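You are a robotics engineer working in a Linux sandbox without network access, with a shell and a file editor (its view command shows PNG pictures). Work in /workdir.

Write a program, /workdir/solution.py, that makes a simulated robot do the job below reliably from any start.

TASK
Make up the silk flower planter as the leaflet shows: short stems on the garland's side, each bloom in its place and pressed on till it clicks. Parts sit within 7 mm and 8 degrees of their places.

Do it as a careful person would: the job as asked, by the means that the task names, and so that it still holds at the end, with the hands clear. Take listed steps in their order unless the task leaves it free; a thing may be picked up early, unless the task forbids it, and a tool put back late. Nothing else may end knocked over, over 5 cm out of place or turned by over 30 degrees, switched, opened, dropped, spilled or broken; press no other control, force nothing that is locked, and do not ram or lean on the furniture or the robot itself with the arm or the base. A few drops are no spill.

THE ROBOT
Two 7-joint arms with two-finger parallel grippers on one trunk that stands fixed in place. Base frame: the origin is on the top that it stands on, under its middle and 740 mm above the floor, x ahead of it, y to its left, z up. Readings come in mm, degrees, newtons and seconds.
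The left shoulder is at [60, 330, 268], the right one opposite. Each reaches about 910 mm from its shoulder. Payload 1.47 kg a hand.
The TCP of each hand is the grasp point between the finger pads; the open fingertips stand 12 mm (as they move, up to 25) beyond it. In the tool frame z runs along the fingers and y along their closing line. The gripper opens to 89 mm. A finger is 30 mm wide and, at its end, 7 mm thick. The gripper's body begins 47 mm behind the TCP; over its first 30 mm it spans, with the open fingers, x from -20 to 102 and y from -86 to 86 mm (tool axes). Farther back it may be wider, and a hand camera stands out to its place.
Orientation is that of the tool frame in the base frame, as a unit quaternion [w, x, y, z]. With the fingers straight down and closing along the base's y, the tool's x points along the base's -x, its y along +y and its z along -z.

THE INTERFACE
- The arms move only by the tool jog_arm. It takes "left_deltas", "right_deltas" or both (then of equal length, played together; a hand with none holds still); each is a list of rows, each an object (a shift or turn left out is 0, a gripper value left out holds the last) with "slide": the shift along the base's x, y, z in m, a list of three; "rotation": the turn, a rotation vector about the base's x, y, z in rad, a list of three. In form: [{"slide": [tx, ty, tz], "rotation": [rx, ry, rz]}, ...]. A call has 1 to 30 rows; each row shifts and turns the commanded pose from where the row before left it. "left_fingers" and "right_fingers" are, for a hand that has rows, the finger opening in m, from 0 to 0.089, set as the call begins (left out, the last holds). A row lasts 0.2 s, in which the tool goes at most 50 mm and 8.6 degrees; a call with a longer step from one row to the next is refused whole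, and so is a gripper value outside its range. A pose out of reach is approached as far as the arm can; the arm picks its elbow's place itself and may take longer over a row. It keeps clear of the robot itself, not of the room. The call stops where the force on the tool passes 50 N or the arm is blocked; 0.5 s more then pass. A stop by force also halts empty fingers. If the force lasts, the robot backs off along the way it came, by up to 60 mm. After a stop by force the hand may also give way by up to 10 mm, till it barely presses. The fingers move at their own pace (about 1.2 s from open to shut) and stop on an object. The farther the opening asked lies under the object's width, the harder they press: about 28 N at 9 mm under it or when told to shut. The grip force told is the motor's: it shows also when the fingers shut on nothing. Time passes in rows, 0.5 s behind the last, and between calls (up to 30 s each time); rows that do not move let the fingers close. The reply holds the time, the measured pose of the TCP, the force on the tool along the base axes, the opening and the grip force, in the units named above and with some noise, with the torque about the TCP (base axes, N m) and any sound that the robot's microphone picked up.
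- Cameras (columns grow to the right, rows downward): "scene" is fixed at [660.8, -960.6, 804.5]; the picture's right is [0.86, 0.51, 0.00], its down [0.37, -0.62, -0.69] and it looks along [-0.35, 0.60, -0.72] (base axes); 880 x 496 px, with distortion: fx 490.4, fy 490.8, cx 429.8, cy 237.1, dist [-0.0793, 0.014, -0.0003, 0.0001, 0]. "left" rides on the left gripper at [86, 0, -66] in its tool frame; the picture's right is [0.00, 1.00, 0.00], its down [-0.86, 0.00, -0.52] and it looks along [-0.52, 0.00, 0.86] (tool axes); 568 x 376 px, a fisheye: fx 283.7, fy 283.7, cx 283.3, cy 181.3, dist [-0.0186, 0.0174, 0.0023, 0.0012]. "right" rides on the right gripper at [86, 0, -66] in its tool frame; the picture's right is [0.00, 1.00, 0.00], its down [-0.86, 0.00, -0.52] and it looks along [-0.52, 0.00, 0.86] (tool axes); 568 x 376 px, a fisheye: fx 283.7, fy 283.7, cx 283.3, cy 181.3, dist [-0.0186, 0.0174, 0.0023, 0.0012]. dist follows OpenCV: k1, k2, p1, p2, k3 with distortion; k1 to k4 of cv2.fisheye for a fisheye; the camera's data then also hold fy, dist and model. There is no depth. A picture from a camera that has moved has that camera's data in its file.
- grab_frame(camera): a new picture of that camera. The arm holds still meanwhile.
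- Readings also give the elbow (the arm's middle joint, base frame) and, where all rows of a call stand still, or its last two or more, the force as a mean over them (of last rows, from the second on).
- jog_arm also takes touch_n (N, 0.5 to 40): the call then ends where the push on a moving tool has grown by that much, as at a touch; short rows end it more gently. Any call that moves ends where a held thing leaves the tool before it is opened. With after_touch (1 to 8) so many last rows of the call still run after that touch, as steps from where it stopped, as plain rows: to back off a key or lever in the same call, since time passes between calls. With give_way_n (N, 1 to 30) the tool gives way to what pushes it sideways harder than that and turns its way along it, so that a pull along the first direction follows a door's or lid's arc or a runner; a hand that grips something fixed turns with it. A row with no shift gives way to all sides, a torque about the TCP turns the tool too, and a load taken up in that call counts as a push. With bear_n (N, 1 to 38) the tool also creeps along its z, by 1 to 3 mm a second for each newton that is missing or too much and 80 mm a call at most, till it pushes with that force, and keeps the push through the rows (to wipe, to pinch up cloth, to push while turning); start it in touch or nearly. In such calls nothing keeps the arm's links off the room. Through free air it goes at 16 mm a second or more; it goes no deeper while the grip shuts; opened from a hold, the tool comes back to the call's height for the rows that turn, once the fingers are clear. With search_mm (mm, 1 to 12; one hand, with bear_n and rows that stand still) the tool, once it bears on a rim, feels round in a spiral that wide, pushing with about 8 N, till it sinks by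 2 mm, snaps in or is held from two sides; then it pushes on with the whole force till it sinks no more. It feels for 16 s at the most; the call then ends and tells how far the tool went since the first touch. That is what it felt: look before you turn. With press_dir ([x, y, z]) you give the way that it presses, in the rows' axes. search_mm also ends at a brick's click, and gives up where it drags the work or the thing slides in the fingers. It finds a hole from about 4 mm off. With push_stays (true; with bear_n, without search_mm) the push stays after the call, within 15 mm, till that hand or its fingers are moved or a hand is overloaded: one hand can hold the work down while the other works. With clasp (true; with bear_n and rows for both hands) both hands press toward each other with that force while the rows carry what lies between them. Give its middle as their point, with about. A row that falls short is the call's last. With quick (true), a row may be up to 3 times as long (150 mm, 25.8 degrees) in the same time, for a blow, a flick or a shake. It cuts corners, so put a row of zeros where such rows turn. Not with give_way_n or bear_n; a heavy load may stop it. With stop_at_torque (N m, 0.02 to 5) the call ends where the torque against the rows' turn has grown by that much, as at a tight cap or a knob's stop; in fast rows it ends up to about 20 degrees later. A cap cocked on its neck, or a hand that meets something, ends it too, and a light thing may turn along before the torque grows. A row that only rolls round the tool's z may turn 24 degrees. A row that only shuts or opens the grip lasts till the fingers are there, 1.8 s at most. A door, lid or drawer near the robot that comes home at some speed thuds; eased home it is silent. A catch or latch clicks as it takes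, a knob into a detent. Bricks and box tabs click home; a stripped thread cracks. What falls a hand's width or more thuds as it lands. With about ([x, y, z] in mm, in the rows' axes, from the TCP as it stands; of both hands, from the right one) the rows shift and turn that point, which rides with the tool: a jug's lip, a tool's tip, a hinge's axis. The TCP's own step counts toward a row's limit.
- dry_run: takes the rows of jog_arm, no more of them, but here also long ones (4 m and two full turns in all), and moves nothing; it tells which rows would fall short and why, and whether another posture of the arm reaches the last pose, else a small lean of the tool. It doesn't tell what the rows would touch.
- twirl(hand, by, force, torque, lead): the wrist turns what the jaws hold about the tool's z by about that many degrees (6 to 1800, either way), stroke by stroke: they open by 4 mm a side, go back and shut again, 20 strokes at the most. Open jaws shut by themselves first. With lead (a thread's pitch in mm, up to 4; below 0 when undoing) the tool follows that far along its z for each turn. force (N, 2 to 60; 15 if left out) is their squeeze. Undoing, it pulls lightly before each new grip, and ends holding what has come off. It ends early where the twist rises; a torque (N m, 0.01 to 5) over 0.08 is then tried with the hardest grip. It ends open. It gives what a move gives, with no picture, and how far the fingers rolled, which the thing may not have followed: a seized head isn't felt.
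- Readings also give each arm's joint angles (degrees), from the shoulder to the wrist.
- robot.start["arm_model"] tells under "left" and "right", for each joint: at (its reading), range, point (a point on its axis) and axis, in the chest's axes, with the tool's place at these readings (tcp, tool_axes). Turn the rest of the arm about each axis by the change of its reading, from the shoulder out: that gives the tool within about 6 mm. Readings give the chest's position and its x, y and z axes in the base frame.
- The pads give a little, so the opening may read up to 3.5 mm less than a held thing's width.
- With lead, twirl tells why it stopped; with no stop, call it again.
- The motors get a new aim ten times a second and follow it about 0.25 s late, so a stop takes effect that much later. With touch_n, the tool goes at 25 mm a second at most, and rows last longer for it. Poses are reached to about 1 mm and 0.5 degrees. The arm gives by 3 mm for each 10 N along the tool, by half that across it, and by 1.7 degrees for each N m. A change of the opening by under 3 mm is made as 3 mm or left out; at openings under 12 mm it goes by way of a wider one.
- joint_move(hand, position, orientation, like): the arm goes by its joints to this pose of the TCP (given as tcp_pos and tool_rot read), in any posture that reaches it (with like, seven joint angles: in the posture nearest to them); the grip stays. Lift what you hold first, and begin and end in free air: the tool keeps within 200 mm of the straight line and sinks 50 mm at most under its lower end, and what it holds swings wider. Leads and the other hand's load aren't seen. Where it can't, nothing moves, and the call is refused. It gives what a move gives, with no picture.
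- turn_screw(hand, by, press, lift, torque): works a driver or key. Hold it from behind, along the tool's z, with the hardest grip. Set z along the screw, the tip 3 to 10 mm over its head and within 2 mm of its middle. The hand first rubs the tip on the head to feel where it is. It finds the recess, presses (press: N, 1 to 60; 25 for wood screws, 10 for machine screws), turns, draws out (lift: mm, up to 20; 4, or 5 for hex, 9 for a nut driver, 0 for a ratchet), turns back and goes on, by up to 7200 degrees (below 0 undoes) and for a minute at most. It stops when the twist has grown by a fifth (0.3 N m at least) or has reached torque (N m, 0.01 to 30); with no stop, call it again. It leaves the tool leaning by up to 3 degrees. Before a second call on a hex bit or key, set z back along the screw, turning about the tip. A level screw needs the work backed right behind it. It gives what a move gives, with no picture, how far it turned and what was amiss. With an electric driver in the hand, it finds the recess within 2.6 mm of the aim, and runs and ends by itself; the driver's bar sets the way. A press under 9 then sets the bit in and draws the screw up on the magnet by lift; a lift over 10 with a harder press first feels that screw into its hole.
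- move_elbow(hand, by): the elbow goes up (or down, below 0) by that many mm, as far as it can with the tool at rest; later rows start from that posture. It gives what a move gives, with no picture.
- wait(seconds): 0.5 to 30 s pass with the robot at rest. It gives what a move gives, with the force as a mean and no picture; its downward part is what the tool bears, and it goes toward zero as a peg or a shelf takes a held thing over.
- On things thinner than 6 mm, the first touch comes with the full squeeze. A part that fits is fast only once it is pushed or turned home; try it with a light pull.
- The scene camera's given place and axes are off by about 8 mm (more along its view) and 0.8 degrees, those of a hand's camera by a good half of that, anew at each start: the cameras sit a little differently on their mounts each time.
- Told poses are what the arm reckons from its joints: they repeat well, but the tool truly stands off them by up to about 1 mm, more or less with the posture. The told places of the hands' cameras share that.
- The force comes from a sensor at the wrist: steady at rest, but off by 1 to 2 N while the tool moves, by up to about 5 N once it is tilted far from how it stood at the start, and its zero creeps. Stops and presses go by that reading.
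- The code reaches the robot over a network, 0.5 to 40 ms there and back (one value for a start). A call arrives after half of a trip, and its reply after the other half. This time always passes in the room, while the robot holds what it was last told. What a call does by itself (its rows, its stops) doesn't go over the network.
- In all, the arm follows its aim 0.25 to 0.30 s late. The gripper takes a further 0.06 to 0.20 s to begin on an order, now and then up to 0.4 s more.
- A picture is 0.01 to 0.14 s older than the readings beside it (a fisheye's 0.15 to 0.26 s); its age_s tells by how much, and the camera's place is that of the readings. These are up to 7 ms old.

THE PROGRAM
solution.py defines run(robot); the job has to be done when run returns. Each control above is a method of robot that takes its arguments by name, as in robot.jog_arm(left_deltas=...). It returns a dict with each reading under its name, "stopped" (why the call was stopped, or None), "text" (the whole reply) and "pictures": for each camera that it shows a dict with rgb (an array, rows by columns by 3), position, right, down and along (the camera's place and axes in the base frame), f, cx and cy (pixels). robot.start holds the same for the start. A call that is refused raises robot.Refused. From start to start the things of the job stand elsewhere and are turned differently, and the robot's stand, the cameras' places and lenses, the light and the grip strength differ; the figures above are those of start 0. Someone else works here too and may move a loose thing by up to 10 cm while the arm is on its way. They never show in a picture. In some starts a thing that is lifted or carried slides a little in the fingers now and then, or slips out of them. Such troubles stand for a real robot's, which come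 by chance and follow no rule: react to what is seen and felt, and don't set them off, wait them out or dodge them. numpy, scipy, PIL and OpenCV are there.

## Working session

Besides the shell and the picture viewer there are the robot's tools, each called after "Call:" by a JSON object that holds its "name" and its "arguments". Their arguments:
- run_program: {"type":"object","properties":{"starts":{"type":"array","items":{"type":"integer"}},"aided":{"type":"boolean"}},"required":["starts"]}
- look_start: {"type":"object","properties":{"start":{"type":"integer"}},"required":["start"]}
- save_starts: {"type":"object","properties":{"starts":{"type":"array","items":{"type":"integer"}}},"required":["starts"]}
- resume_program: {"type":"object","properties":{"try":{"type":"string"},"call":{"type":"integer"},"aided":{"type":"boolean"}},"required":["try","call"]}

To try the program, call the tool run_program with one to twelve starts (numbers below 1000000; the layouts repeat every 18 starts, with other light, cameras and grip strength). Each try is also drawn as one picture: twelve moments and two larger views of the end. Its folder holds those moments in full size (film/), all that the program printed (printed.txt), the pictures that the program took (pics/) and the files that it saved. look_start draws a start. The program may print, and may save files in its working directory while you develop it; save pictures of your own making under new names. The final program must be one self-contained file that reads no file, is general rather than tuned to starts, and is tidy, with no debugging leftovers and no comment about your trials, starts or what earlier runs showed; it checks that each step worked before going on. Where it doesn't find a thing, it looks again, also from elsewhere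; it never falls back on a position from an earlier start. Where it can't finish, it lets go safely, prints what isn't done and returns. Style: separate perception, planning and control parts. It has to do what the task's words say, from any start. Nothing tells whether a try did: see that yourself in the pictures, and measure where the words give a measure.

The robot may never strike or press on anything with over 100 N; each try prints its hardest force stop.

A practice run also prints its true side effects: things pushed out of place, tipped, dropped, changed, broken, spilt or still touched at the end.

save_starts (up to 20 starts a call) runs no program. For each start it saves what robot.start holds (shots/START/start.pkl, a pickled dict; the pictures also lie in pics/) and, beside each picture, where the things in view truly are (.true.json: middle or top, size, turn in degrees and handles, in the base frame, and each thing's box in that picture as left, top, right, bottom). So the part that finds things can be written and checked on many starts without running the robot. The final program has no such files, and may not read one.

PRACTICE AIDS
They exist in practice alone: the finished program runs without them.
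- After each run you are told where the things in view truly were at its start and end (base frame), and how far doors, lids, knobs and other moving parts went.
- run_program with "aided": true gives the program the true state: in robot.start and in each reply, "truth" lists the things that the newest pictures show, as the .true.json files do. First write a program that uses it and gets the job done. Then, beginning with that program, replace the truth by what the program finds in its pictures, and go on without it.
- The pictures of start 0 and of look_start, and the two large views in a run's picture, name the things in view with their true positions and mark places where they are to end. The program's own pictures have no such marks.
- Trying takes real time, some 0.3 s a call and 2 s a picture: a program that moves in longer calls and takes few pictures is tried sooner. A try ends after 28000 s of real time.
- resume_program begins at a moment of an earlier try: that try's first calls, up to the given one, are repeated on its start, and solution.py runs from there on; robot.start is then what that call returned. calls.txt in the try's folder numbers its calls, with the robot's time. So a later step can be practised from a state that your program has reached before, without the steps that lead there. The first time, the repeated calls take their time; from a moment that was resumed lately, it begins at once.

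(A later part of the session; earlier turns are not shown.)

```bash
cd /workdir && cat src/m_world.py src/n_route.py
```

```text
class Unexplored:
    """All that might stand on the table before it has been looked at. Nothing tall stands at the arms' feet."""

    def __init__(self, table, feet):
        self.table, self.feet = table, level(feet)
        self.bounds = np.array([-2000, -2000, 0]), np.array([2000, 2000, 275])

    def distance(self, points):
        top = np.interp(cdist(level(points), self.feet).min(1), (170, 260), (150, 275))
        return np.where(self.table.holds(points, -40), points[:, 2] - top, FAR)


TABLE_TOP = Box(Pose(), (-2000, -2000, -300), (2000, 2000, 0))
CAMERA_POLE = [Turned((-12, 0, 0), UP, [(0, 52), (105, 52), (150, 30), (640, 30), (650, 100), (950, 100)]),
               Box(Pose(), (-115, -28, 85), (48, 28, 115))]
POLE_SPHERES = np.vstack([beads((-12, 0, 10, 62), (-12, 0, 100, 58)), beads((-12, 0, 140, 36), (-12, 0, 650, 36)),
                          beads((-100, 0, 100, 32), (25, 0, 100, 32))])


def carried(spheres, R, t):
    """Centres of these spheres for each of many turns and shifts."""
    return spheres[:, :3] @ R.transpose(0, 2, 1) + t[:, None]


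class Arm(Kinematics):
    """An arm's joints together with its shape."""

    def __init__(self, hand, model, chest):
        super().__init__(model, chest)
        side = 1 if hand == "right" else -1
        self.hand, self.refused = hand, []
        self.shape = [spheres * [1, side, 1, 1] + [*self.shoulder, 0] for spheres in LINK_SPHERES]
        self.link_of = np.concatenate([[k] * len(spheres) for k, spheres in enumerate(self.shape)])
        self.link_radii = np.concatenate([spheres[:, 3] for spheres in self.shape])
        self.flange = np.array([[*(level(self.shoulder) + 45 * heading(yaw)), 28] for yaw in range(0, 360, 30)])

    def link_centres(self, R, t):
        return np.concatenate([carried(spheres, R[:, k], t[:, k]) for k, spheres in enumerate(self.shape)], 1)

    def solids(self, q, tool_spheres):
        """The arm at rest as an obstacle."""
        centres = self.link_centres(*self.links(q))[0]
        links = np.column_stack([centres, self.link_radii])
        tool = placed_spheres(tool_spheres, self.pose(q))
        return [Balls(links[self.link_of < 2]), Balls(links[(self.link_of >= 2) & (self.link_of < 5)]),
                Balls(links[self.link_of >= 5]), Balls(tool)]


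class Space:
    """Where one arm may go, with its gripper and load as given, among the solids of the room and the robot."""
    LINK_GAP, ROBOT_GAP, SELF_GAP, JOINT_GAP = 22.0, 22.0, 6.0, 7.0

    def __init__(self, arm, tool_spheres, room, robot):
        self.arm, self.tool_spheres, self.room, self.robot = arm, tool_spheres, room, robot

    def among(self, room):
        return Space(self.arm, self.tool_spheres, room, self.robot)

    def tool_gap(self, p, R):
        """The gap between the room and the gripper with its load, for many poses."""
        return clearance(self.room, carried(self.tool_spheres, R, p), self.tool_spheres[:, 3]).min(1)

    def arm_slack(self, q):
        """What is left of the safety gaps that concern the links and the robot itself."""
        arm = self.arm
        R, t = arm.links(q)
        p, tool_R = arm.tool_poses(R, t)
        links, radii = arm.link_centres(R, t), arm.link_radii
        moving = arm.link_of >= 2
        bulky = self.tool_spheres[(self.tool_spheres[:, 3] > 7.5)][::2]
        tool = carried(bulky, tool_R, p)
        slack = [clearance(self.room, links[:, moving], radii[moving]).min(1) - self.LINK_GAP,
                 clearance(self.robot, links[:, moving], radii[moving]).min(1) - self.ROBOT_GAP,
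                 clearance(self.robot, tool, bulky[:, 3]).min(1) - self.ROBOT_GAP + 10,
                 3 * (arm.room(q) - self.JOINT_GAP), 3 * (q[:, 1] + 65)]
        slack += [3 * (effort(q, posture) - 10) for posture in arm.refused]
        for near, far, far_radii, gap in (
                (arm.link_of <= 3, tool, bulky[:, 3], self.ROBOT_GAP),
                (arm.link_of == 4, tool, bulky[:, 3], self.SELF_GAP),
                (arm.link_of == 5, tool[:, bulky[:, 2] > -140], bulky[bulky[:, 2] > -140, 3], self.SELF_GAP),
                (arm.link_of <= 2, links[:, arm.link_of >= 5], radii[arm.link_of >= 5], self.SELF_GAP + 8),
                (arm.link_of <= 1, links[:, arm.link_of == 4], radii[arm.link_of == 4], self.SELF_GAP + 8)):
            a = links[:, near]
            square = (a * a).sum(-1)[:, :, None] + (far * far).sum(-1)[:, None] - 2 * a @ far.transpose(0, 2, 1)
            slack.append((np.sqrt(np.maximum(square, 0)) - radii[near, None] - far_radii).min((1, 2)) - gap)
        return np.min(slack, 0)

    def slack(self, q, gap):
        """Above 0 where the postures are free, with this gap round the gripper."""
        q = np.atleast_2d(q)
        return np.minimum(self.arm_slack(q), self.tool_gap(*self.arm.tool_poses(*self.arm.links(q))) - gap)


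JOINT_WEIGHT = np.array([1.0, 1.0, 0.8, 0.8, 0.55, 0.55, 0.3])
TRAVEL_GAP = 22.0


def effort(a, b):
    return norm((a - b) * JOINT_WEIGHT)


def strain(q):
    """How far postures are from an easy one: elbow up, joints well inside their ranges and out of line."""
    q = np.atleast_2d(q)
    return (0.5 * np.abs(q[:, 2]) + 0.25 * np.abs(q[:, 4]) + np.maximum(np.abs(q[:, 1]) - 65, 0)
            + 1.5 * np.maximum(np.abs(q[:, [0, 2, 4, 6]]) - 145, 0).sum(1)
            + 2.0 * np.maximum(45 - q[:, 3], 0) + 1.5 * np.maximum(25 - np.abs(q[:, 5]), 0)
            + 1.5 * np.maximum(q[:, 5] - 150, 0) + 1.5 * np.maximum(-65 - q[:, 5], 0))


def seed_postures(arm, p, count):
    """Rough postures from which to solve for each of the places p; count for each."""
    p = np.repeat(p, count, 0)
    way = np.degrees(np.arctan2(*(p - arm.shoulder)[:, [1, 0]].T)) * arm.axes[0][2]
    seeds = RANDOM.normal([0, 0, 0, 110, 0, 70, 0], [30, 25, 35, 20, 60, 45, 100], (len(p), 7))
    seeds[:, 0] += way
    return np.clip(seeds, arm.low + 10, arm.high - 10)


def postures(space, poses, count=10, near=None):
    """Free postures for the poses, as (index of the pose, joints, slack)."""
    p, R = np.array([pose.p for pose in poses]), np.array([pose.R for pose in poses])
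    seeds = seed_postures(space.arm, p, count)
    if near is not None:
        seeds[::count] = near
    index = np.repeat(np.arange(len(poses)), count)
    q, solved = space.arm.solve(p[index], R[index], seeds, steps=24, centring=0.25)
    index, q = index[solved], q[solved]
    slack = space.arm_slack(q) if len(q) else np.zeros(0)
    return index[slack > 0], q[slack > 0], slack[slack > 0]


def follow(space, q, poses):
    """The postures that straight moves through the poses lead to from q, or None where they are not free."""
    here, path = space.arm.pose(q), [q]
    for pose in poses:
        distance, angle = here.gap(pose)
        for share in np.linspace(0, 1, int(max(distance / 30, angle / 10)) + 2)[1:]:
            step = here.toward(pose, share)
            q, solved = space.arm.solve(step.p, step.R, path[-1][None], steps=8)
            if not solved[0] or np.abs(q[0] - path[-1]).max() > 28:
                return None
            path.append(q[0])
        here = pose
    path = np.array(path)
    return path if space.arm_slack(path).min() > min(-4, space.arm_slack(path[:1])[0] - 2) else None


def route(space, start, goal):
    """Postures to pass, each in a straight line of the joints, from start to goal; None if none is found."""
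    ends = np.array([start, goal])
    lack = np.maximum(1.0 - space.slack(ends, TRAVEL_GAP), 0)
    if lack.max() > TRAVEL_GAP + 6:
        return None

    def free(a, b):
        """The share of the way from a to b that is free. Near the ends, the gaps may be as small as there."""
        q = np.linspace(a, b, int(effort(a, b) / 1.2) + 2)
        pardon = np.max([lack[k] * np.clip(1.15 - effort(q, ends[k]) / 25, 0, 1) for k in (0, 1)], 0)
        for first in range(0, len(q), 24):
            hits = np.flatnonzero(space.slack(q[first:first + 24], TRAVEL_GAP) + pardon[first:first + 24] < 0)
            if len(hits):
                return max(first + hits[0] - 2, 0) / (len(q) - 1)
        return 1.0

    if free(start, goal) == 1:
        return [goal]
    trees = [[(start, None)], [(goal, None)]]
    for tree in trees:
        pose = space.arm.pose(tree[0][0])
        for rise in (60, 130, 220):
            q, solved = space.arm.solve(pose.p + rise * UP, pose.R, tree[-1][0][None])
            if solved[0] and free(tree[-1][0], q[0]) == 1:
                tree.append((q[0], tree[-1]))

    def grow(tree, target):
        parent = min(tree, key=lambda node: effort(node[0], target))
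        share = free(parent[0], target)
        if share == 1 or share * effort(parent[0], target) > 4:
            tree.append((parent[0] + share * (target - parent[0]), parent))
            return tree[-1], share == 1
        return None, False

    def trail(node):
        return [] if node is None else trail(node[1]) + [node[0]]

    for attempt in range(400):
        side = attempt % 2
        if attempt < 2:
            node = trees[side][-1]
        else:
            blend = start + RANDOM.random() * (goal - start)
            spread = min(20 + attempt / 3, 70) / JOINT_WEIGHT ** 0.7
            node, _ = grow(trees[side], np.clip(RANDOM.normal(blend, spread), space.arm.low, space.arm.high))
        if node is None:
            continue
        other, joined = grow(trees[1 - side], node[0])
        if joined:
            a, b = (node, other) if side == 0 else (other, node)
            return shortened(trail(a) + trail(b)[::-1][1:], free)[1:]
    return None


def shortened(path, free):
    for _ in range(2):
        kept = [path[0]]
        at = 0
        while at < len(path) - 1:
            at = next((k for k in range(len(path) - 1, at + 1, -1) if free(path[at], path[k]) == 1), at + 1)
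            kept.append(path[at])
        for k in range(1, len(kept) - 1):
            for share in (0.6, 0.3):
                nearer = kept[k] + share * ((kept[k - 1] + kept[k + 1]) / 2 - kept[k])
                if free(kept[k - 1], nearer) == 1 and free(nearer, kept[k + 1]) == 1:
                    kept[k] = nearer
                    break
        path = kept
    return path
```

```bash
cd /workdir && cat src/r_rig.py src/o_look.py
```

```text
# ======================================================================================
# Control
# ======================================================================================

WIDE_OPEN = 88.0


def other(hand):
    return HANDS[1 - HANDS.index(hand)]


class Rig:
    """The robot's readings, cameras and plain moves."""

    def __init__(self, robot):
        self.robot, self.state = robot, robot.start
        self.arms = {hand: Arm(hand, self.state["arm_model"][hand], self.state["chest position"]) for hand in HANDS}
        self.cameras = {name: Camera() for name in ("scene", *HANDS)}
        self.loads = dict.fromkeys(HANDS)

    def joints(self, hand):
        return np.array(self.state[hand + "_joint angles"], float)

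    def pose(self, hand):
        return Pose(self.state[hand + "_tcp_pos"], Rotation.from_quat(np.roll(self.state[hand + "_tool_rot"], -1)).as_matrix())

    def opening(self, hand):
        return float(np.clip(self.state[hand + "_grip_width"], 0, 89))

    def force(self, hand):
        return np.array(self.state[hand + "_force"], float)

    def heard(self, sound):
        return any(sound in line for line in self.state["text"].splitlines() if "heard" in line)

    def tool_spheres(self, hand):
        load = self.loads[hand]
        return np.vstack([hand_spheres(self.opening(hand))] + ([load.spheres()] if load else []))

    def solids(self, hand):
        return self.arms[hand].solids(self.joints(hand), self.tool_spheres(hand))

    def space(self, hand, room, tool_spheres=None):
        tool_spheres = self.tool_spheres(hand) if tool_spheres is None else tool_spheres
        return Space(self.arms[hand], tool_spheres, room, CAMERA_POLE + self.solids(other(hand)))

    def photo(self, camera):
        self.state = self.robot.wait(seconds=0.5)
        picture = self.robot.grab_frame(camera=camera)["pictures"][camera]
        spheres, grippers = [POLE_SPHERES], {}
        for hand in HANDS:
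            *links, _ = self.solids(hand)
            grippers[hand] = placed_spheres(hand_spheres(self.opening(hand)), self.pose(hand)) + [0, 0, 0, 1]
            spheres += [np.column_stack([balls.centres, balls.radii + 6]) for balls in links]
            spheres += [grippers[hand], self.arms[hand].flange]
            if self.loads[hand]:
                spheres.append(placed_spheres(self.loads[hand].spheres(), self.pose(hand)) + [0, 0, 0, 2])
        tool = self.pose(camera) if camera in HANDS else None
        return View(picture, self.cameras[camera], np.vstack(spheres), tool, grippers.get(camera))

    def travel(self, space, goal):
        """Go by the joints to a posture, round whatever is in the way."""
        hand = space.arm.hand
        for _ in range(4):
            path = route(space, self.joints(hand), goal)
            if path is None:
                break
            if all(self._swing(space.arm, corner, corner is path[-1]) for corner in path):
                return
        raise Trouble(f"the {hand} arm finds no free way")

    def _swing(self, arm, goal, last):
        """One straight line of the joints. False where the arm refuses it or takes a posture of its own."""
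        start = self.joints(arm.hand)
        stops = np.linspace(start, goal, int(effort(start, goal) / 55) + 2)[1:]
        for number, q in enumerate(stops, 1):
            pose = arm.pose(q)
            try:
                self.state = self.robot.joint_move(
                    hand=arm.hand, position=pose.p.tolist(), like=q.tolist(),
                    orientation=np.roll(Rotation.from_matrix(pose.R).as_quat(), 1).tolist())
            except self.robot.Refused:
                arm.refused.append(q)
                return False
            if self.state["stopped"]:
                raise Trouble(f"the {arm.hand} arm was stopped on its way: {self.state['stopped']}")
            planned, taken = arm.link_centres(*arm.links([q, self.joints(arm.hand)]))[:, arm.link_of >= 3]
            if norm(planned - taken).max() > 60 and not (last and number == len(stops)):
                arm.refused.append(q)
                return False
        return True

    def jog(self, hand, rows, **options):
        self.state = self.robot.jog_arm(**{hand + "_deltas": rows}, **options)
        return self.state["stopped"]

    def feel(self, hand, goal, touch, creep=0.0):
        """Go in a straight line, slowly over the last mm, till something pushes back. Returns how far the goal still is."""
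        start = self.pose(hand)
        distance, angle = start.gap(goal)
        slow = np.linspace(min(creep, distance), 0, int(min(creep, distance) / 1.5) + 2 if creep else 1)
        brisk = np.linspace(distance, slow[0], int(max((distance - slow[0]) / 20, angle / 6)) + 2)
        shares = -np.diff(np.concatenate([brisk, slow[1:]])) / max(distance, 1e-6)
        turns = np.where(np.arange(len(shares)) < len(brisk) - 1, 1 / (len(brisk) - 1), 0)
        spin = Rotation.from_matrix(goal.R @ start.R.T).as_rotvec()
        rows = [{"slide": (share * (goal.p - start.p) / 1000).tolist(), "rotation": (part * spin).tolist()}
                for share, part in zip(shares, turns)]
        stopped = self.jog(hand, rows, touch_n=touch)
        if stopped and "as was asked" not in stopped:
            raise Trouble(f"the {hand} arm was stopped: {stopped}")
        return (goal.p - self.pose(hand).p) @ unit(goal.p - start.p)

    def glide(self, hand, goal, touch=8.0):
        """Go in a straight line through what should be free air."""
        for _ in range(2):
            self.feel(hand, goal, touch)
            distance, angle = self.pose(hand).gap(goal)
            if self.state["stopped"] or distance < 2.5 and angle < 2:
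                break
        if distance > 4 or angle > 3:
            raise Trouble(f"the {hand} hand came to a stop {distance:.0f} mm from its aim")

    def shift(self, hand, by):
        """A plain short move, which may press on something."""
        stopped = self.jog(hand, [{"slide": (np.asarray(by) / 1000).tolist()}])
        if stopped:
            raise Trouble(f"the {hand} arm was stopped: {stopped}")

    def fingers(self, hand, opening):
        self.jog(hand, [{"slide": [0, 0, 0]}], **{hand + "_fingers": opening / 1000})
        return self.opening(hand)


HAND_EYE = Pose((86, 0, -66), axes_from((-0.517, 0, 0.856), (0, 1, 0)))


def looking(target, distance, slant, yaw, aim=(0.0, 0.0)):
    """The tool pose whose camera looks at the target toward this yaw, slanted from straight down.

    The target then shows so many degrees to the right of the picture's middle, and so many away from the fingers."""
    along = heading(yaw) * np.sin(np.radians(slant)) - UP * np.cos(np.radians(slant))
    sight = Pose(target - distance * along, axes_from(along, heading(yaw + 90)))
    return sight * Pose(R=turn((1, 0, 0), aim[1]) @ turn((0, 1, 0), aim[0])).inverse() * HAND_EYE.inverse()


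def viewpoints(target, distance, slant, yaw, side, taken=()):
    """Tool poses for a close picture from one side (-1, 0 or 1) of a yaw, and what each costs.

    They keep away from the places of cameras already taken."""
    poses, costs = [], []
    for swing, steeper, farther in itertools.product((0, -15, 15, -35, 35, -60, 60, -100, 100, 180), (0, 14, -12, 30), (0, 45, 100)):
        pose = looking(target, distance + farther, slant - steeper, yaw + 32 * side + swing, (-12 * side, 9))
        apart = min((angle_between((pose * HAND_EYE).p - target, eye - target) for eye in taken), default=90)
        if slant - steeper >= 0 and apart > 14:
            poses.append(pose)
            costs.append(0.7 * abs(swing) + abs(steeper) + 0.35 * farther + 4 * max(28 - apart, 0))
    return poses, costs


def best_posture(space, here, poses, costs=None, gap=TRAVEL_GAP):
    """The easiest free posture for one of the poses, as (index, joints); None if there is none."""
    costs = np.zeros(len(poses)) if costs is None else np.asarray(costs, float)
    gaps = space.tool_gap(np.array([pose.p for pose in poses]), np.array([pose.R for pose in poses]))
    free = [k for k in np.argsort(costs, kind="stable") if gaps[k] > gap]
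    for first in range(0, len(free), 24):
        batch = np.array(free[first:first + 24])
        index, q, slack = postures(space, [poses[k] for k in batch], max(8, 96 // len(batch)), here)
        if len(q):
            best = np.argmin(costs[batch[index]] + strain(q) + 0.3 * effort(q, here) - np.minimum(slack, 15))
            return batch[index[best]], q[best]
    return None


def parking(space, here, work):
    """A posture close by in which the arm is drawn back from the work, a solid."""
    q = RANDOM.uniform([here[0] - 130, -50, 0, 50, 0, 25, here[6]], [here[0] + 130, 10, 0, 130, 0, 100, here[6]], (400, 7))
    q = q[space.slack(q, TRAVEL_GAP) > 15]
    R, t = space.arm.links(q)
    p, tool_R = space.arm.tool_poses(R, t)
    centres = np.concatenate([space.arm.link_centres(R, t), carried(space.tool_spheres[::12], tool_R, p)], 1)
    intrusion = np.maximum(150 - work.distance(centres), 0).mean(1)
    ranked = q[np.argsort(intrusion + 0.15 * effort(q, here) + 0.3 * strain(q))]
    if not len(ranked):
        raise Trouble(f"the {space.arm.hand} arm finds no place to wait")
    direct = (goal for goal in ranked[:60] if space.slack(np.linspace(here, goal, 40)[8:], TRAVEL_GAP).min() > 0)
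    return next(direct, ranked[0])


def spots_to_survey(view, table, shoulders):
    """The spots within the arms' reach at which the fixed camera does not show bare table."""
    spots = table.points(35.0).reshape(-1, 3)
    reach = cdist(spots, level(shoulders)).min(1)
    spots = spots[(reach < 800) & (reach > 70) & (spots[:, 0] > -40) & (table.wall().distance(spots) > 70)]
    bare = cv2.erode((view.classes == TABLE).astype(np.uint8), np.ones((21, 21)))
    return spots[view.read(bare, view.pixels(spots)) == 0]


class Coverage:
    """Which spots have been seen steeply from how many places, and where a camera would add most."""

    def __init__(self, spots):
        self.spots, self.eyes, self.counts, self.wanted = spots, [], np.zeros(len(spots)), 4
        eyes = np.unique(np.round(level(spots) / 130), axis=0) * 130 + 425 * UP
        self.poses = [looking(eye, 0, 18, yaw) for eye in eyes for yaw in range(0, 360, 45)]

    def _seen(self, view, eye):
        return view.read(~view.hidden, view.pixels(self.spots, eye)) & (angle_between(eye.p - self.spots, UP) < 50)

    def add(self, view):
        self.counts += self._seen(view, view.pose)
        self.eyes.append(view.pose.p)

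    def next_posture(self, space, here, sample):
        """The posture for the most useful next picture, if one is worth taking; the sample is any picture of that hand."""
        lack = np.maximum(self.wanted - self.counts, 0)
        eyes = [pose * HAND_EYE for pose in self.poses]
        gains = np.array([(cdist([eye.p], self.eyes).min() > 120) * lack[self._seen(sample, eye)].sum() for eye in eyes])
        useful = np.flatnonzero(gains > 18)
        found = len(useful) and best_posture(space, here, [self.poses[k] for k in useful], -200 * gains[useful] / gains.max())
        return found[1] if found else None
```

```bash
cd /workdir && cat src/s_job.py
```

```text
WIDTHS = {"holder": (52, 59), "long": (3.5, 11), "short": (3.5, 11), **dict.fromkeys(BLOOMS, (34, 49))}
SAFE_HEIGHT = 325.0
HEXAGONS = np.vstack([np.zeros(3), heading(np.array([0, 180, 60, 240, 120, 300])),
                      1.73 * heading(np.array([30, 210, 330, 150, 90, 270])), 2 * heading(np.array([0, 180]))])


class Job:
    """The leaflet's steps. One hand works while the other waits; after any trouble the table is looked over anew."""
    MOST_TROUBLES, MOST_MOVES = 14, 45

    def __init__(self, robot):
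        self.rig = Rig(robot)
        self.scene = self.hand = self.hold = None
        self.surveyed, self.way_back = False, []
        self.calibrated, self.refined = set(), set()

    # ---- The whole job

    def run(self):
        troubles, in_doubt = 0, True
        for _ in range(self.MOST_MOVES):
            try:
                if in_doubt:
                    self.recover()
                    self.survey()
                    in_doubt = False
                if self.scene.open_steps():
                    self.advance()
                else:
                    self.check_result()
                    break
            except (Trouble, self.rig.robot.Refused) as trouble:
                print(f"Trouble: {trouble}.")
                in_doubt, troubles = True, troubles + 1
                if troubles > self.MOST_TROUBLES:
                    break
        self.finish()

    def advance(self):
        """Do the next thing that the leaflet asks for, or prepare it."""
        scene, step = self.scene, self.scene.open_steps()[0]
        if scene.seated and not scene.garland_known:
            return self.find_garland()
        if scene.seated and not scene.mounted:
            for hand in (other(self.hand), self.hand):
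                self.refine_camera(hand)
        shoulder = self.rig.arms[self.nearest_hand()].shoulder
        hole = max(step, key=lambda hole: norm(scene.place(hole, step[hole]).middle - shoulder))
        plan = self.pick(self.planner().next_move(step[hole], scene.place(hole, step[hole])))
        if not plan.mounting:
            self.set_down([plan.place])
        elif step[hole] == "holder":
            self.seat_holder(plan)
        elif step[hole] in STEM_LENGTH:
            self.plant_stem(plan, hole)
        else:
            self.press_bloom(plan, hole)

    def check_result(self):
        """Look the finished planter over from both ends of its front."""
        self.use(self.nearest_hand())
        middle = self.scene.holder.pose.out((0, 0, 150))
        views = self.inspect(middle, 270, 45, bearing(self.scene.holder.pose.R[:, 1]))
        for key in self.scene.mounted:
            if presence(self.scene.standing(*key), views, self.scene.walls()) < 0:
                raise Trouble(f"{name(self.scene.mounted[key])} is not at hole {key[0]}")

    def finish(self):
        try:
            self.recover()
            if self.scene and self.hand:
                self.park(self.hand)
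        except (Trouble, self.rig.robot.Refused) as trouble:
            print(f"The hand stays where it is: {trouble}.")
        steps = self.scene.open_steps() if self.scene else STEPS
        print("Not done: " + ", ".join(kind for step in steps for kind in step.values()) if steps else "The planter is made up.")

    def recover(self):
        """Draw back into free air and set down what is still held."""
        rig, hand = self.rig, self.hand
        if hand is None:
            return
        if rig.loads[hand] and not self.holding():
            rig.loads[hand] = None
        while self.way_back:
            rig.feel(hand, self.way_back.pop(), 15.0)
        if rig.loads[hand]:
            held = rig.loads[hand].placed(rig.pose(hand))
            self.set_down(resting_places(self.scene, held, rig.arms[hand].shoulder))

    # ---- Arms

    def room(self):
        if self.surveyed:
            return self.scene.room() + [TABLE_TOP]
        return [self.scene.table.wall(), TABLE_TOP, Unexplored(self.scene.table, [arm.shoulder for arm in self.rig.arms.values()])]

    def space(self):
        return self.rig.space(self.hand, self.room())

    def nearest_hand(self):
        table = self.scene.table
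        work = self.scene.crates["planter"].middle if "planter" in self.scene.crates else table.frame.out([*(table.low + table.high) / 2, 0])
        return min(HANDS, key=lambda hand: norm(self.rig.arms[hand].shoulder - work))

    def planner(self):
        """A planner that counts on the working arm making way for the other."""
        rig, stations = self.rig, {}
        for hand in (self.nearest_hand(), other(self.nearest_hand())):
            rest = rig.solids(other(hand))[:None if hand == self.hand else 1]
            stations[hand] = Space(rig.arms[hand], hand_spheres(50), [], CAMERA_POLE + rest), rig.joints(hand)
        return Planner(self.scene, stations)

    def park(self, hand):
        table, space = self.scene.table, self.rig.space(hand, self.room())
        middle = table.frame.into(self.rig.arms[self.nearest_hand()].shoulder)[0]
        work = Box(table.frame, (middle - 420, table.low[1] + 140, 0), (middle + 420, table.high[1] - 150, 600))
        self.rig.travel(space, parking(space, self.rig.joints(hand), work))

    def use(self, hand):
        if hand != self.hand:
            self.hand = hand
            self.park(other(hand))

    def holding(self):
        low, high = WIDTHS[self.rig.loads[self.hand].kind]
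        return low < self.rig.opening(self.hand) < high and self.rig.state[self.hand + "_grip_force"] > 5

    # ---- Looking

    def inspect(self, target, distance, slant, yaw, sides=(-1, 1), near=None):
        """Close pictures of a point from either side of a yaw, in postures like the one given."""
        rig, views = self.rig, []
        for side in sides:
            space = self.space()
            poses, costs = viewpoints(target, distance, slant, yaw, side, [view.pose.p for view in views])
            found = best_posture(space, rig.joints(self.hand) if near is None else near, poses, costs)
            if found:
                rig.travel(space, found[1])
                views.append(rig.photo(self.hand))
        if not views:
            raise Trouble("no free place is found to look from")
        return views

    def survey(self):
        """Look the table over from above, with more pictures and with the other hand as long as something is missing."""
        rig = self.rig
        overview = rig.photo("scene")
        if self.scene is None:
            feet = [Turned(level(arm.shoulder), UP, [(0, 75), (300, 75)]) for arm in rig.arms.values()]
            self.scene = Scene(find_table(overview), CAMERA_POLE + feet)
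        scene = self.scene
        for hand in HANDS:
            self.rise(hand)
        self.surveyed = False
        coverage, views = Coverage(spots_to_survey(overview, scene.table, [arm.shoulder for arm in rig.arms.values()])), []
        near = self.nearest_hand()
        for hand, most in ((near, 9), (other(near), 4), (near, 6), (other(near), 5)):
            self.use(hand)
            views += self.sweep(coverage, most)
            if hand not in self.calibrated:
                views += self.calibrate(views)
            scene.take_stock([view for view in views if any(view.camera is rig.cameras[known] for known in self.calibrated)])
            if not scene.unseen():
                break
            coverage.wanted += 1
        needed = ["holder", "planter"] + [kind for step in scene.open_steps()[:1] for kind in step.values()]
        if any(kind not in [thing.kind for thing in [*scene.crates.values(), *scene.loose]] for kind in needed):
            raise Trouble("not found: " + ", ".join(scene.unseen()))
        self.surveyed = True

    def rise(self, hand):
        """Bring a hand up over whatever may stand on the table."""
        rig = self.rig
        space = rig.space(hand, (self.scene.room() if self.scene.crates else [self.scene.table.wall()]) + [TABLE_TOP])
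        pose = rig.pose(hand)
        lack = SAFE_HEIGHT - 12 - (pose.out(space.tool_spheres[:, :3])[:, 2] - space.tool_spheres[:, 3]).min()
        if lack > 0 and lack < 60 and follow(space, rig.joints(hand), [pose.shifted(lack * UP)]) is not None:
            rig.glide(hand, pose.shifted(lack * UP))
        elif lack > 0:
            poses = [looking(level(pose.p) + shift + 440 * UP, 0, 25, yaw) for yaw in range(0, 360, 45) for shift in 90 * HEXAGONS[:7]]
            found = best_posture(space, rig.joints(hand), poses)
            if found:
                rig.travel(space, found[1])

    def sweep(self, coverage, most):
        rig, hand = self.rig, self.hand
        rig.fingers(hand, WIDE_OPEN)
        views = [rig.photo(hand)]
        coverage.add(views[0])
        for _ in range(most):
            posture = coverage.next_posture(self.space(), rig.joints(hand), views[0])
            if posture is None:
                break
            rig.travel(self.space(), posture)
            views.append(rig.photo(hand))
            coverage.add(views[-1])
        return views

    def calibrate(self, views):
        """Learn how the hand's camera sits from pictures of the holder's holes; returns the pictures taken for it."""
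        camera = self.rig.cameras[self.hand]
        for view in views:
            view.renew()
        floor = PLANTER_FLOOR if self.scene.seated else 0.0
        holder = self.scene.holder if self.surveyed else find_crate("holder", views, self.scene.table, floor=floor, least=0.5)
        if holder is None:
            return []
        top, yaw = holder.pose.out((0, 0, SIZES["holder"][2])), bearing(holder.pose.R[:, 1])
        close = [view for turned in (0, 120, 240) for view in self.inspect(top, 210 if self.surveyed else 330, 20, yaw + turned, sides=(0,))]
        own = [view for view in views if view.camera is camera] + close
        for reach in (18, 5):
            holder, count = fit_holes(holder, own, [camera], reach)
            for view in own:
                view.renew()
        if count >= 8:
            self.calibrated.add(self.hand)
        if self.surveyed:
            self.scene.confirm(close, top)
        return close

    def refine_camera(self, hand):
        """Calibrate from close by, once, if that hand can get there."""
        if hand not in self.refined and norm(level(self.scene.holder.middle - self.rig.arms[hand].shoulder)) < 820:
            self.use(hand)
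            self.calibrate(self.scene.views)
            self.refined.add(hand)

    def find_garland(self):
        self.use(self.nearest_hand())
        planter, views = self.scene.crates["planter"], []
        shoulder = self.rig.arms[self.hand].shoulder
        for side, along in itertools.product((1, -1), (0, 1)):
            inward = planter.pose.R[:, 1] * np.sign(planter.pose.R[:, 1] @ (planter.middle - shoulder)) * side
            views += self.inspect(planter.middle - 38 * inward, 210, 52, bearing(inward), sides=(along,))
            self.scene.confirm(views[-1:], planter.middle)
            self.scene.turn_to_garland(views)
            if self.scene.garland_known:
                return
        raise Trouble("the garland is not seen on either side")

    # ---- Picking

    def pick(self, plan):
        """Look closely at the thing, plan anew, and take it up. Returns the plan that is followed."""
        rig, scene, hand = self.rig, self.scene, plan.hand
        self.refine_camera(hand)
        self.use(hand)
        views = self.inspect(plan.thing.middle, 200, self.slant_for(plan.thing), yaw_of(plan.pick.goal), near=plan.pick.posture)
        scene.confirm(views, plan.thing.middle)
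        thing = scene.restudy(plan.thing, views)
        plan = self.planner().transfer(hand, thing, plan.place, plan.mounting)
        if plan is None:
            raise Trouble(f"{name(thing)} lies otherwise than it seemed")
        self.hold, visit = plan.hold, plan.pick
        rig.fingers(hand, self.hold.opening)
        rig.travel(self.space(), visit.posture)
        view = rig.photo(hand)
        scene.confirm([view], thing.middle)
        self.way_back = [visit.aside]
        self.grip(visit.goal, thing)
        rig.loads[hand] = thing.placed(rig.pose(hand).inverse())
        scene.remove(thing)
        self.way_back = [visit.aloft, visit.above]
        self.withdraw()
        if not self.holding():
            raise Trouble(f"{name(thing)} did not come along")
        return plan

    @staticmethod
    def slant_for(thing):
        return 20 if thing.kind == "holder" else 55 if thing.kind in BLOOMS or thing.lean < 45 else 28

    def grip(self, goal, thing):
        rig, hand = self.rig, self.hand
        short = rig.feel(hand, goal, 5.0, creep=8)
        if short > 3.5 or rig.pose(hand).gap(goal)[0] > 4.5:
            raise Trouble(f"the fingers came to a stop {short:.0f} mm short of {name(thing)}")
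        if rig.state["stopped"]:
            rig.shift(hand, 1.5 * UP)
        low, high = WIDTHS[thing.kind]
        width = rig.fingers(hand, self.hold.squeeze)
        if not low < width < high or rig.state[hand + "_grip_force"] < 5:
            rig.fingers(hand, self.hold.opening)
            raise Trouble(f"the fingers closed to {width:.0f} mm on {name(thing)}")

    def withdraw(self):
        while self.way_back:
            self.rig.glide(self.hand, self.way_back.pop(), touch=12.0)

    # ---- Putting

    def check_load(self, view):
        """Take in how the load lies in the fingers now."""
        rig, hand = self.rig, self.hand
        load = self.holding() and study_load(rig.loads[hand], view)
        if not load:
            raise Trouble(f"{name(rig.loads[hand])} is not seen in the hand")
        rig.loads[hand] = load
        self.hold = replace(self.hold, load=load)

    def bring(self, places):
        """Carry the load to just above the first of the places that the arm can reach.

        Returns that place, the visit, and a picture from there."""
        rig, hand = self.rig, self.hand
        for place in places:
            space = self.space()
            visit = best_visit(space, rig.joints(hand), put_visits(self.scene.room(), self.hold, place), picking=False)
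            if visit:
                rig.travel(space, visit.posture)
                self.way_back = [visit.aloft]
                rig.glide(hand, visit.above)
                view = rig.photo(hand)
                self.check_load(view)
                self.scene.confirm([view], place.middle)
                return place, visit, view
        raise Trouble(f"{name(rig.loads[hand])} can't be brought to its place as it is held")

    def aim(self, visit, place):
        """The tool pose, like the visit's, at which the load as it lies now is let go at the place."""
        held = self.rig.loads[self.hand].placed(visit.goal)
        goal = held.motion_to(drop_point(self.hold, place)) * visit.goal
        distance, angle = goal.gap(visit.goal)
        if distance > 14 or angle > 10:
            raise Trouble(f"{name(place)} has shifted in the hand")
        return goal

    def let_go(self, visit):
        rig, hand = self.rig, self.hand
        rig.fingers(hand, self.hold.opening)
        rig.loads[hand] = None
        self.way_back = [rig.pose(hand).shifted(visit.aside.p - visit.goal.p)]
        self.withdraw()

    def probe(self, goal, depth, spacing, touch):
        """Lower the load past a rim that lies so far above the goal. Where it meets the rim, try beside.

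        Returns the goal as far aside as it went in."""
        rig, hand = self.rig, self.hand
        for offset in spacing * HEXAGONS @ turn(UP, yaw_of(goal)).T:
            aim = goal.shifted(offset)
            rig.glide(hand, aim.shifted((depth + 4) * UP))
            if rig.feel(hand, aim.shifted((depth - 7) * UP), touch, creep=11) < 2.5:
                return aim
            rig.shift(hand, (aim.p[2] + depth + 4 - rig.pose(hand).p[2]) * UP)
        raise Trouble(f"{name(rig.loads[hand])} does not go in")

    def sink(self, goal, touch, leeway):
        """Lower the load to the goal or till it bears, which must be within the leeway."""
        short = self.rig.feel(self.hand, goal, touch, creep=8)
        if short > leeway:
            raise Trouble(f"{name(self.rig.loads[self.hand])} sticks {short:.0f} mm above its place")

    def seat_holder(self, plan):
        scene, planter = self.scene, self.scene.crates["planter"]
        views = self.inspect(planter.middle + 26 * UP, 250, 25, yaw_of(plan.put.goal), near=plan.put.posture)
        scene.confirm(views, planter.middle)
        self.check_load(views[-1])
        scene.add(fit_rim(planter, views))
        place, visit, _ = self.bring([scene.place(None, "holder")])
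        goal = self.enter_planter(self.aim(visit, place), place)
        self.sink(goal.shifted(-1.5 * UP), 8.0, 5.0)
        holder = self.rig.loads[self.hand].placed(self.rig.pose(self.hand)).pose
        scene.add(Crate("planter", upright(level(holder.p), bearing(holder.R[:, 0]))))
        scene.add(scene.place(None, "holder"))
        self.let_go(visit)

    def enter_planter(self, goal, place):
        """Dip a corner of the holder in, bring it up against the end wall and then the side wall, and level it.

        Returns the goal as far aside as the walls turned out to be."""
        rig, hand = self.rig, self.hand
        entry = best_entry(rig.space(hand, self.room(), hand_spheres(rig.opening(hand))), rig.joints(hand), goal, place)
        leans, offset, stroke = entry.leans(), entry.first_offset(), entry.STANDOFF + entry.PLAY + 2.5
        rig.glide(hand, entry.pose(leans[0], offset + (entry.DIP + 6) * UP))
        self.sink(entry.pose(leans[0], offset), 4.0, 2.5)
        for wall, lean, then in zip((entry.end, entry.side), leans, leans[1:]):
            short = rig.feel(hand, entry.pose(lean, offset + stroke * wall), 4.0, creep=stroke)
            offset = offset + (stroke - short + entry.DIP * (lean @ UP) @ wall - entry.PLAY) * wall
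            rig.glide(hand, entry.pose(then, offset))
        return goal.shifted(level(offset))

    def plant_stem(self, plan, hole):
        scene, kind = self.scene, plan.thing.kind
        top = scene.holder.pose.out(HOLES[hole])
        views = self.inspect(top, 200, 28, yaw_of(plan.put.goal), near=plan.put.posture)
        scene.confirm(views, top)
        self.check_load(views[-1])
        scene.restudy_holder(views)
        place, visit, view = self.bring([scene.place(hole, kind)])
        depth = sunk(drop_point(self.hold, place))
        self.sink(self.probe(self.aim(visit, place), depth, 3.5, 3.5), 4.0, max(depth - 14, 3))
        scene.mount(hole, place)
        self.let_go(visit)
        self.check_stem(hole, visit)

    def check_stem(self, hole, visit):
        """Make sure that a stem has sunk to the bottom of its hole."""
        scene, kind = self.scene, stem_for(hole)
        place = scene.place(hole, kind)
        views = self.inspect(place.at(place.length - 45), 190, 60, yaw_of(visit.goal))
        stem, share, _ = best_stem(place.middle, UP, views, scene.walls(), [kind])
        if share < 0.25 or norm(stem.tip - place.tip) > 6:
            del scene.mounted[hole, kind]
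            raise Trouble(f"{name(place)} does not stand at the bottom of hole {hole}")
        scene.mount(hole, stem)

    def press_bloom(self, plan, hole):
        rig, scene, hand, kind = self.rig, self.scene, self.hand, plan.thing.kind
        tip = scene.standing(hole, stem_for(hole)).tip
        views = self.inspect(tip - 15 * UP, 170, 58, yaw_of(plan.put.goal), near=plan.put.posture)
        scene.confirm(views, tip)
        self.check_load(views[-1])
        scene.restudy_stem(hole, views)
        _, visit, view = self.bring([scene.place(hole, kind)])
        scene.restudy_stem(hole, views + [view.bare()] * 3)
        place = scene.place(hole, kind)
        idle = rig.force(hand)
        self.press(self.probe(self.aim(visit, place), sunk(place), 2.5, 3.0), idle)
        scene.mount(hole, place)
        self.let_go(visit)

    def press(self, goal, idle):
        """Push the bloom straight down, bit by bit, till it clicks; then take the push off."""
        rig, hand = self.rig, self.hand
        start = asked = rig.pose(hand).p
        try:
            while not rig.heard("snap"):
                here = rig.pose(hand).p
                if norm(rig.force(hand) - idle) > 42 or here[2] < goal.p[2] - 9:
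                    raise Trouble(f"{name(rig.loads[hand])} does not click")
                step = 0.7 * level(start - here) - 1.2 * UP
                rig.shift(hand, step)
                asked = asked + step
        finally:
            if not rig.state["stopped"]:
                rig.shift(hand, rig.pose(hand).p - asked)

    def set_down(self, places):
        """Put the load on the table."""
        rig, hand = self.rig, self.hand
        place, visit, _ = self.bring(places)
        self.sink(self.aim(visit, place).shifted(-1.0 * UP), 3.5, 14.0)
        self.scene.add(place)
        self.let_go(visit)


def yaw_of(tool):
    """The way that the hand's camera faces, seen from above."""
    return bearing(tool.R[:, 1]) - 90


def run(robot):
    Job(robot).run()
```

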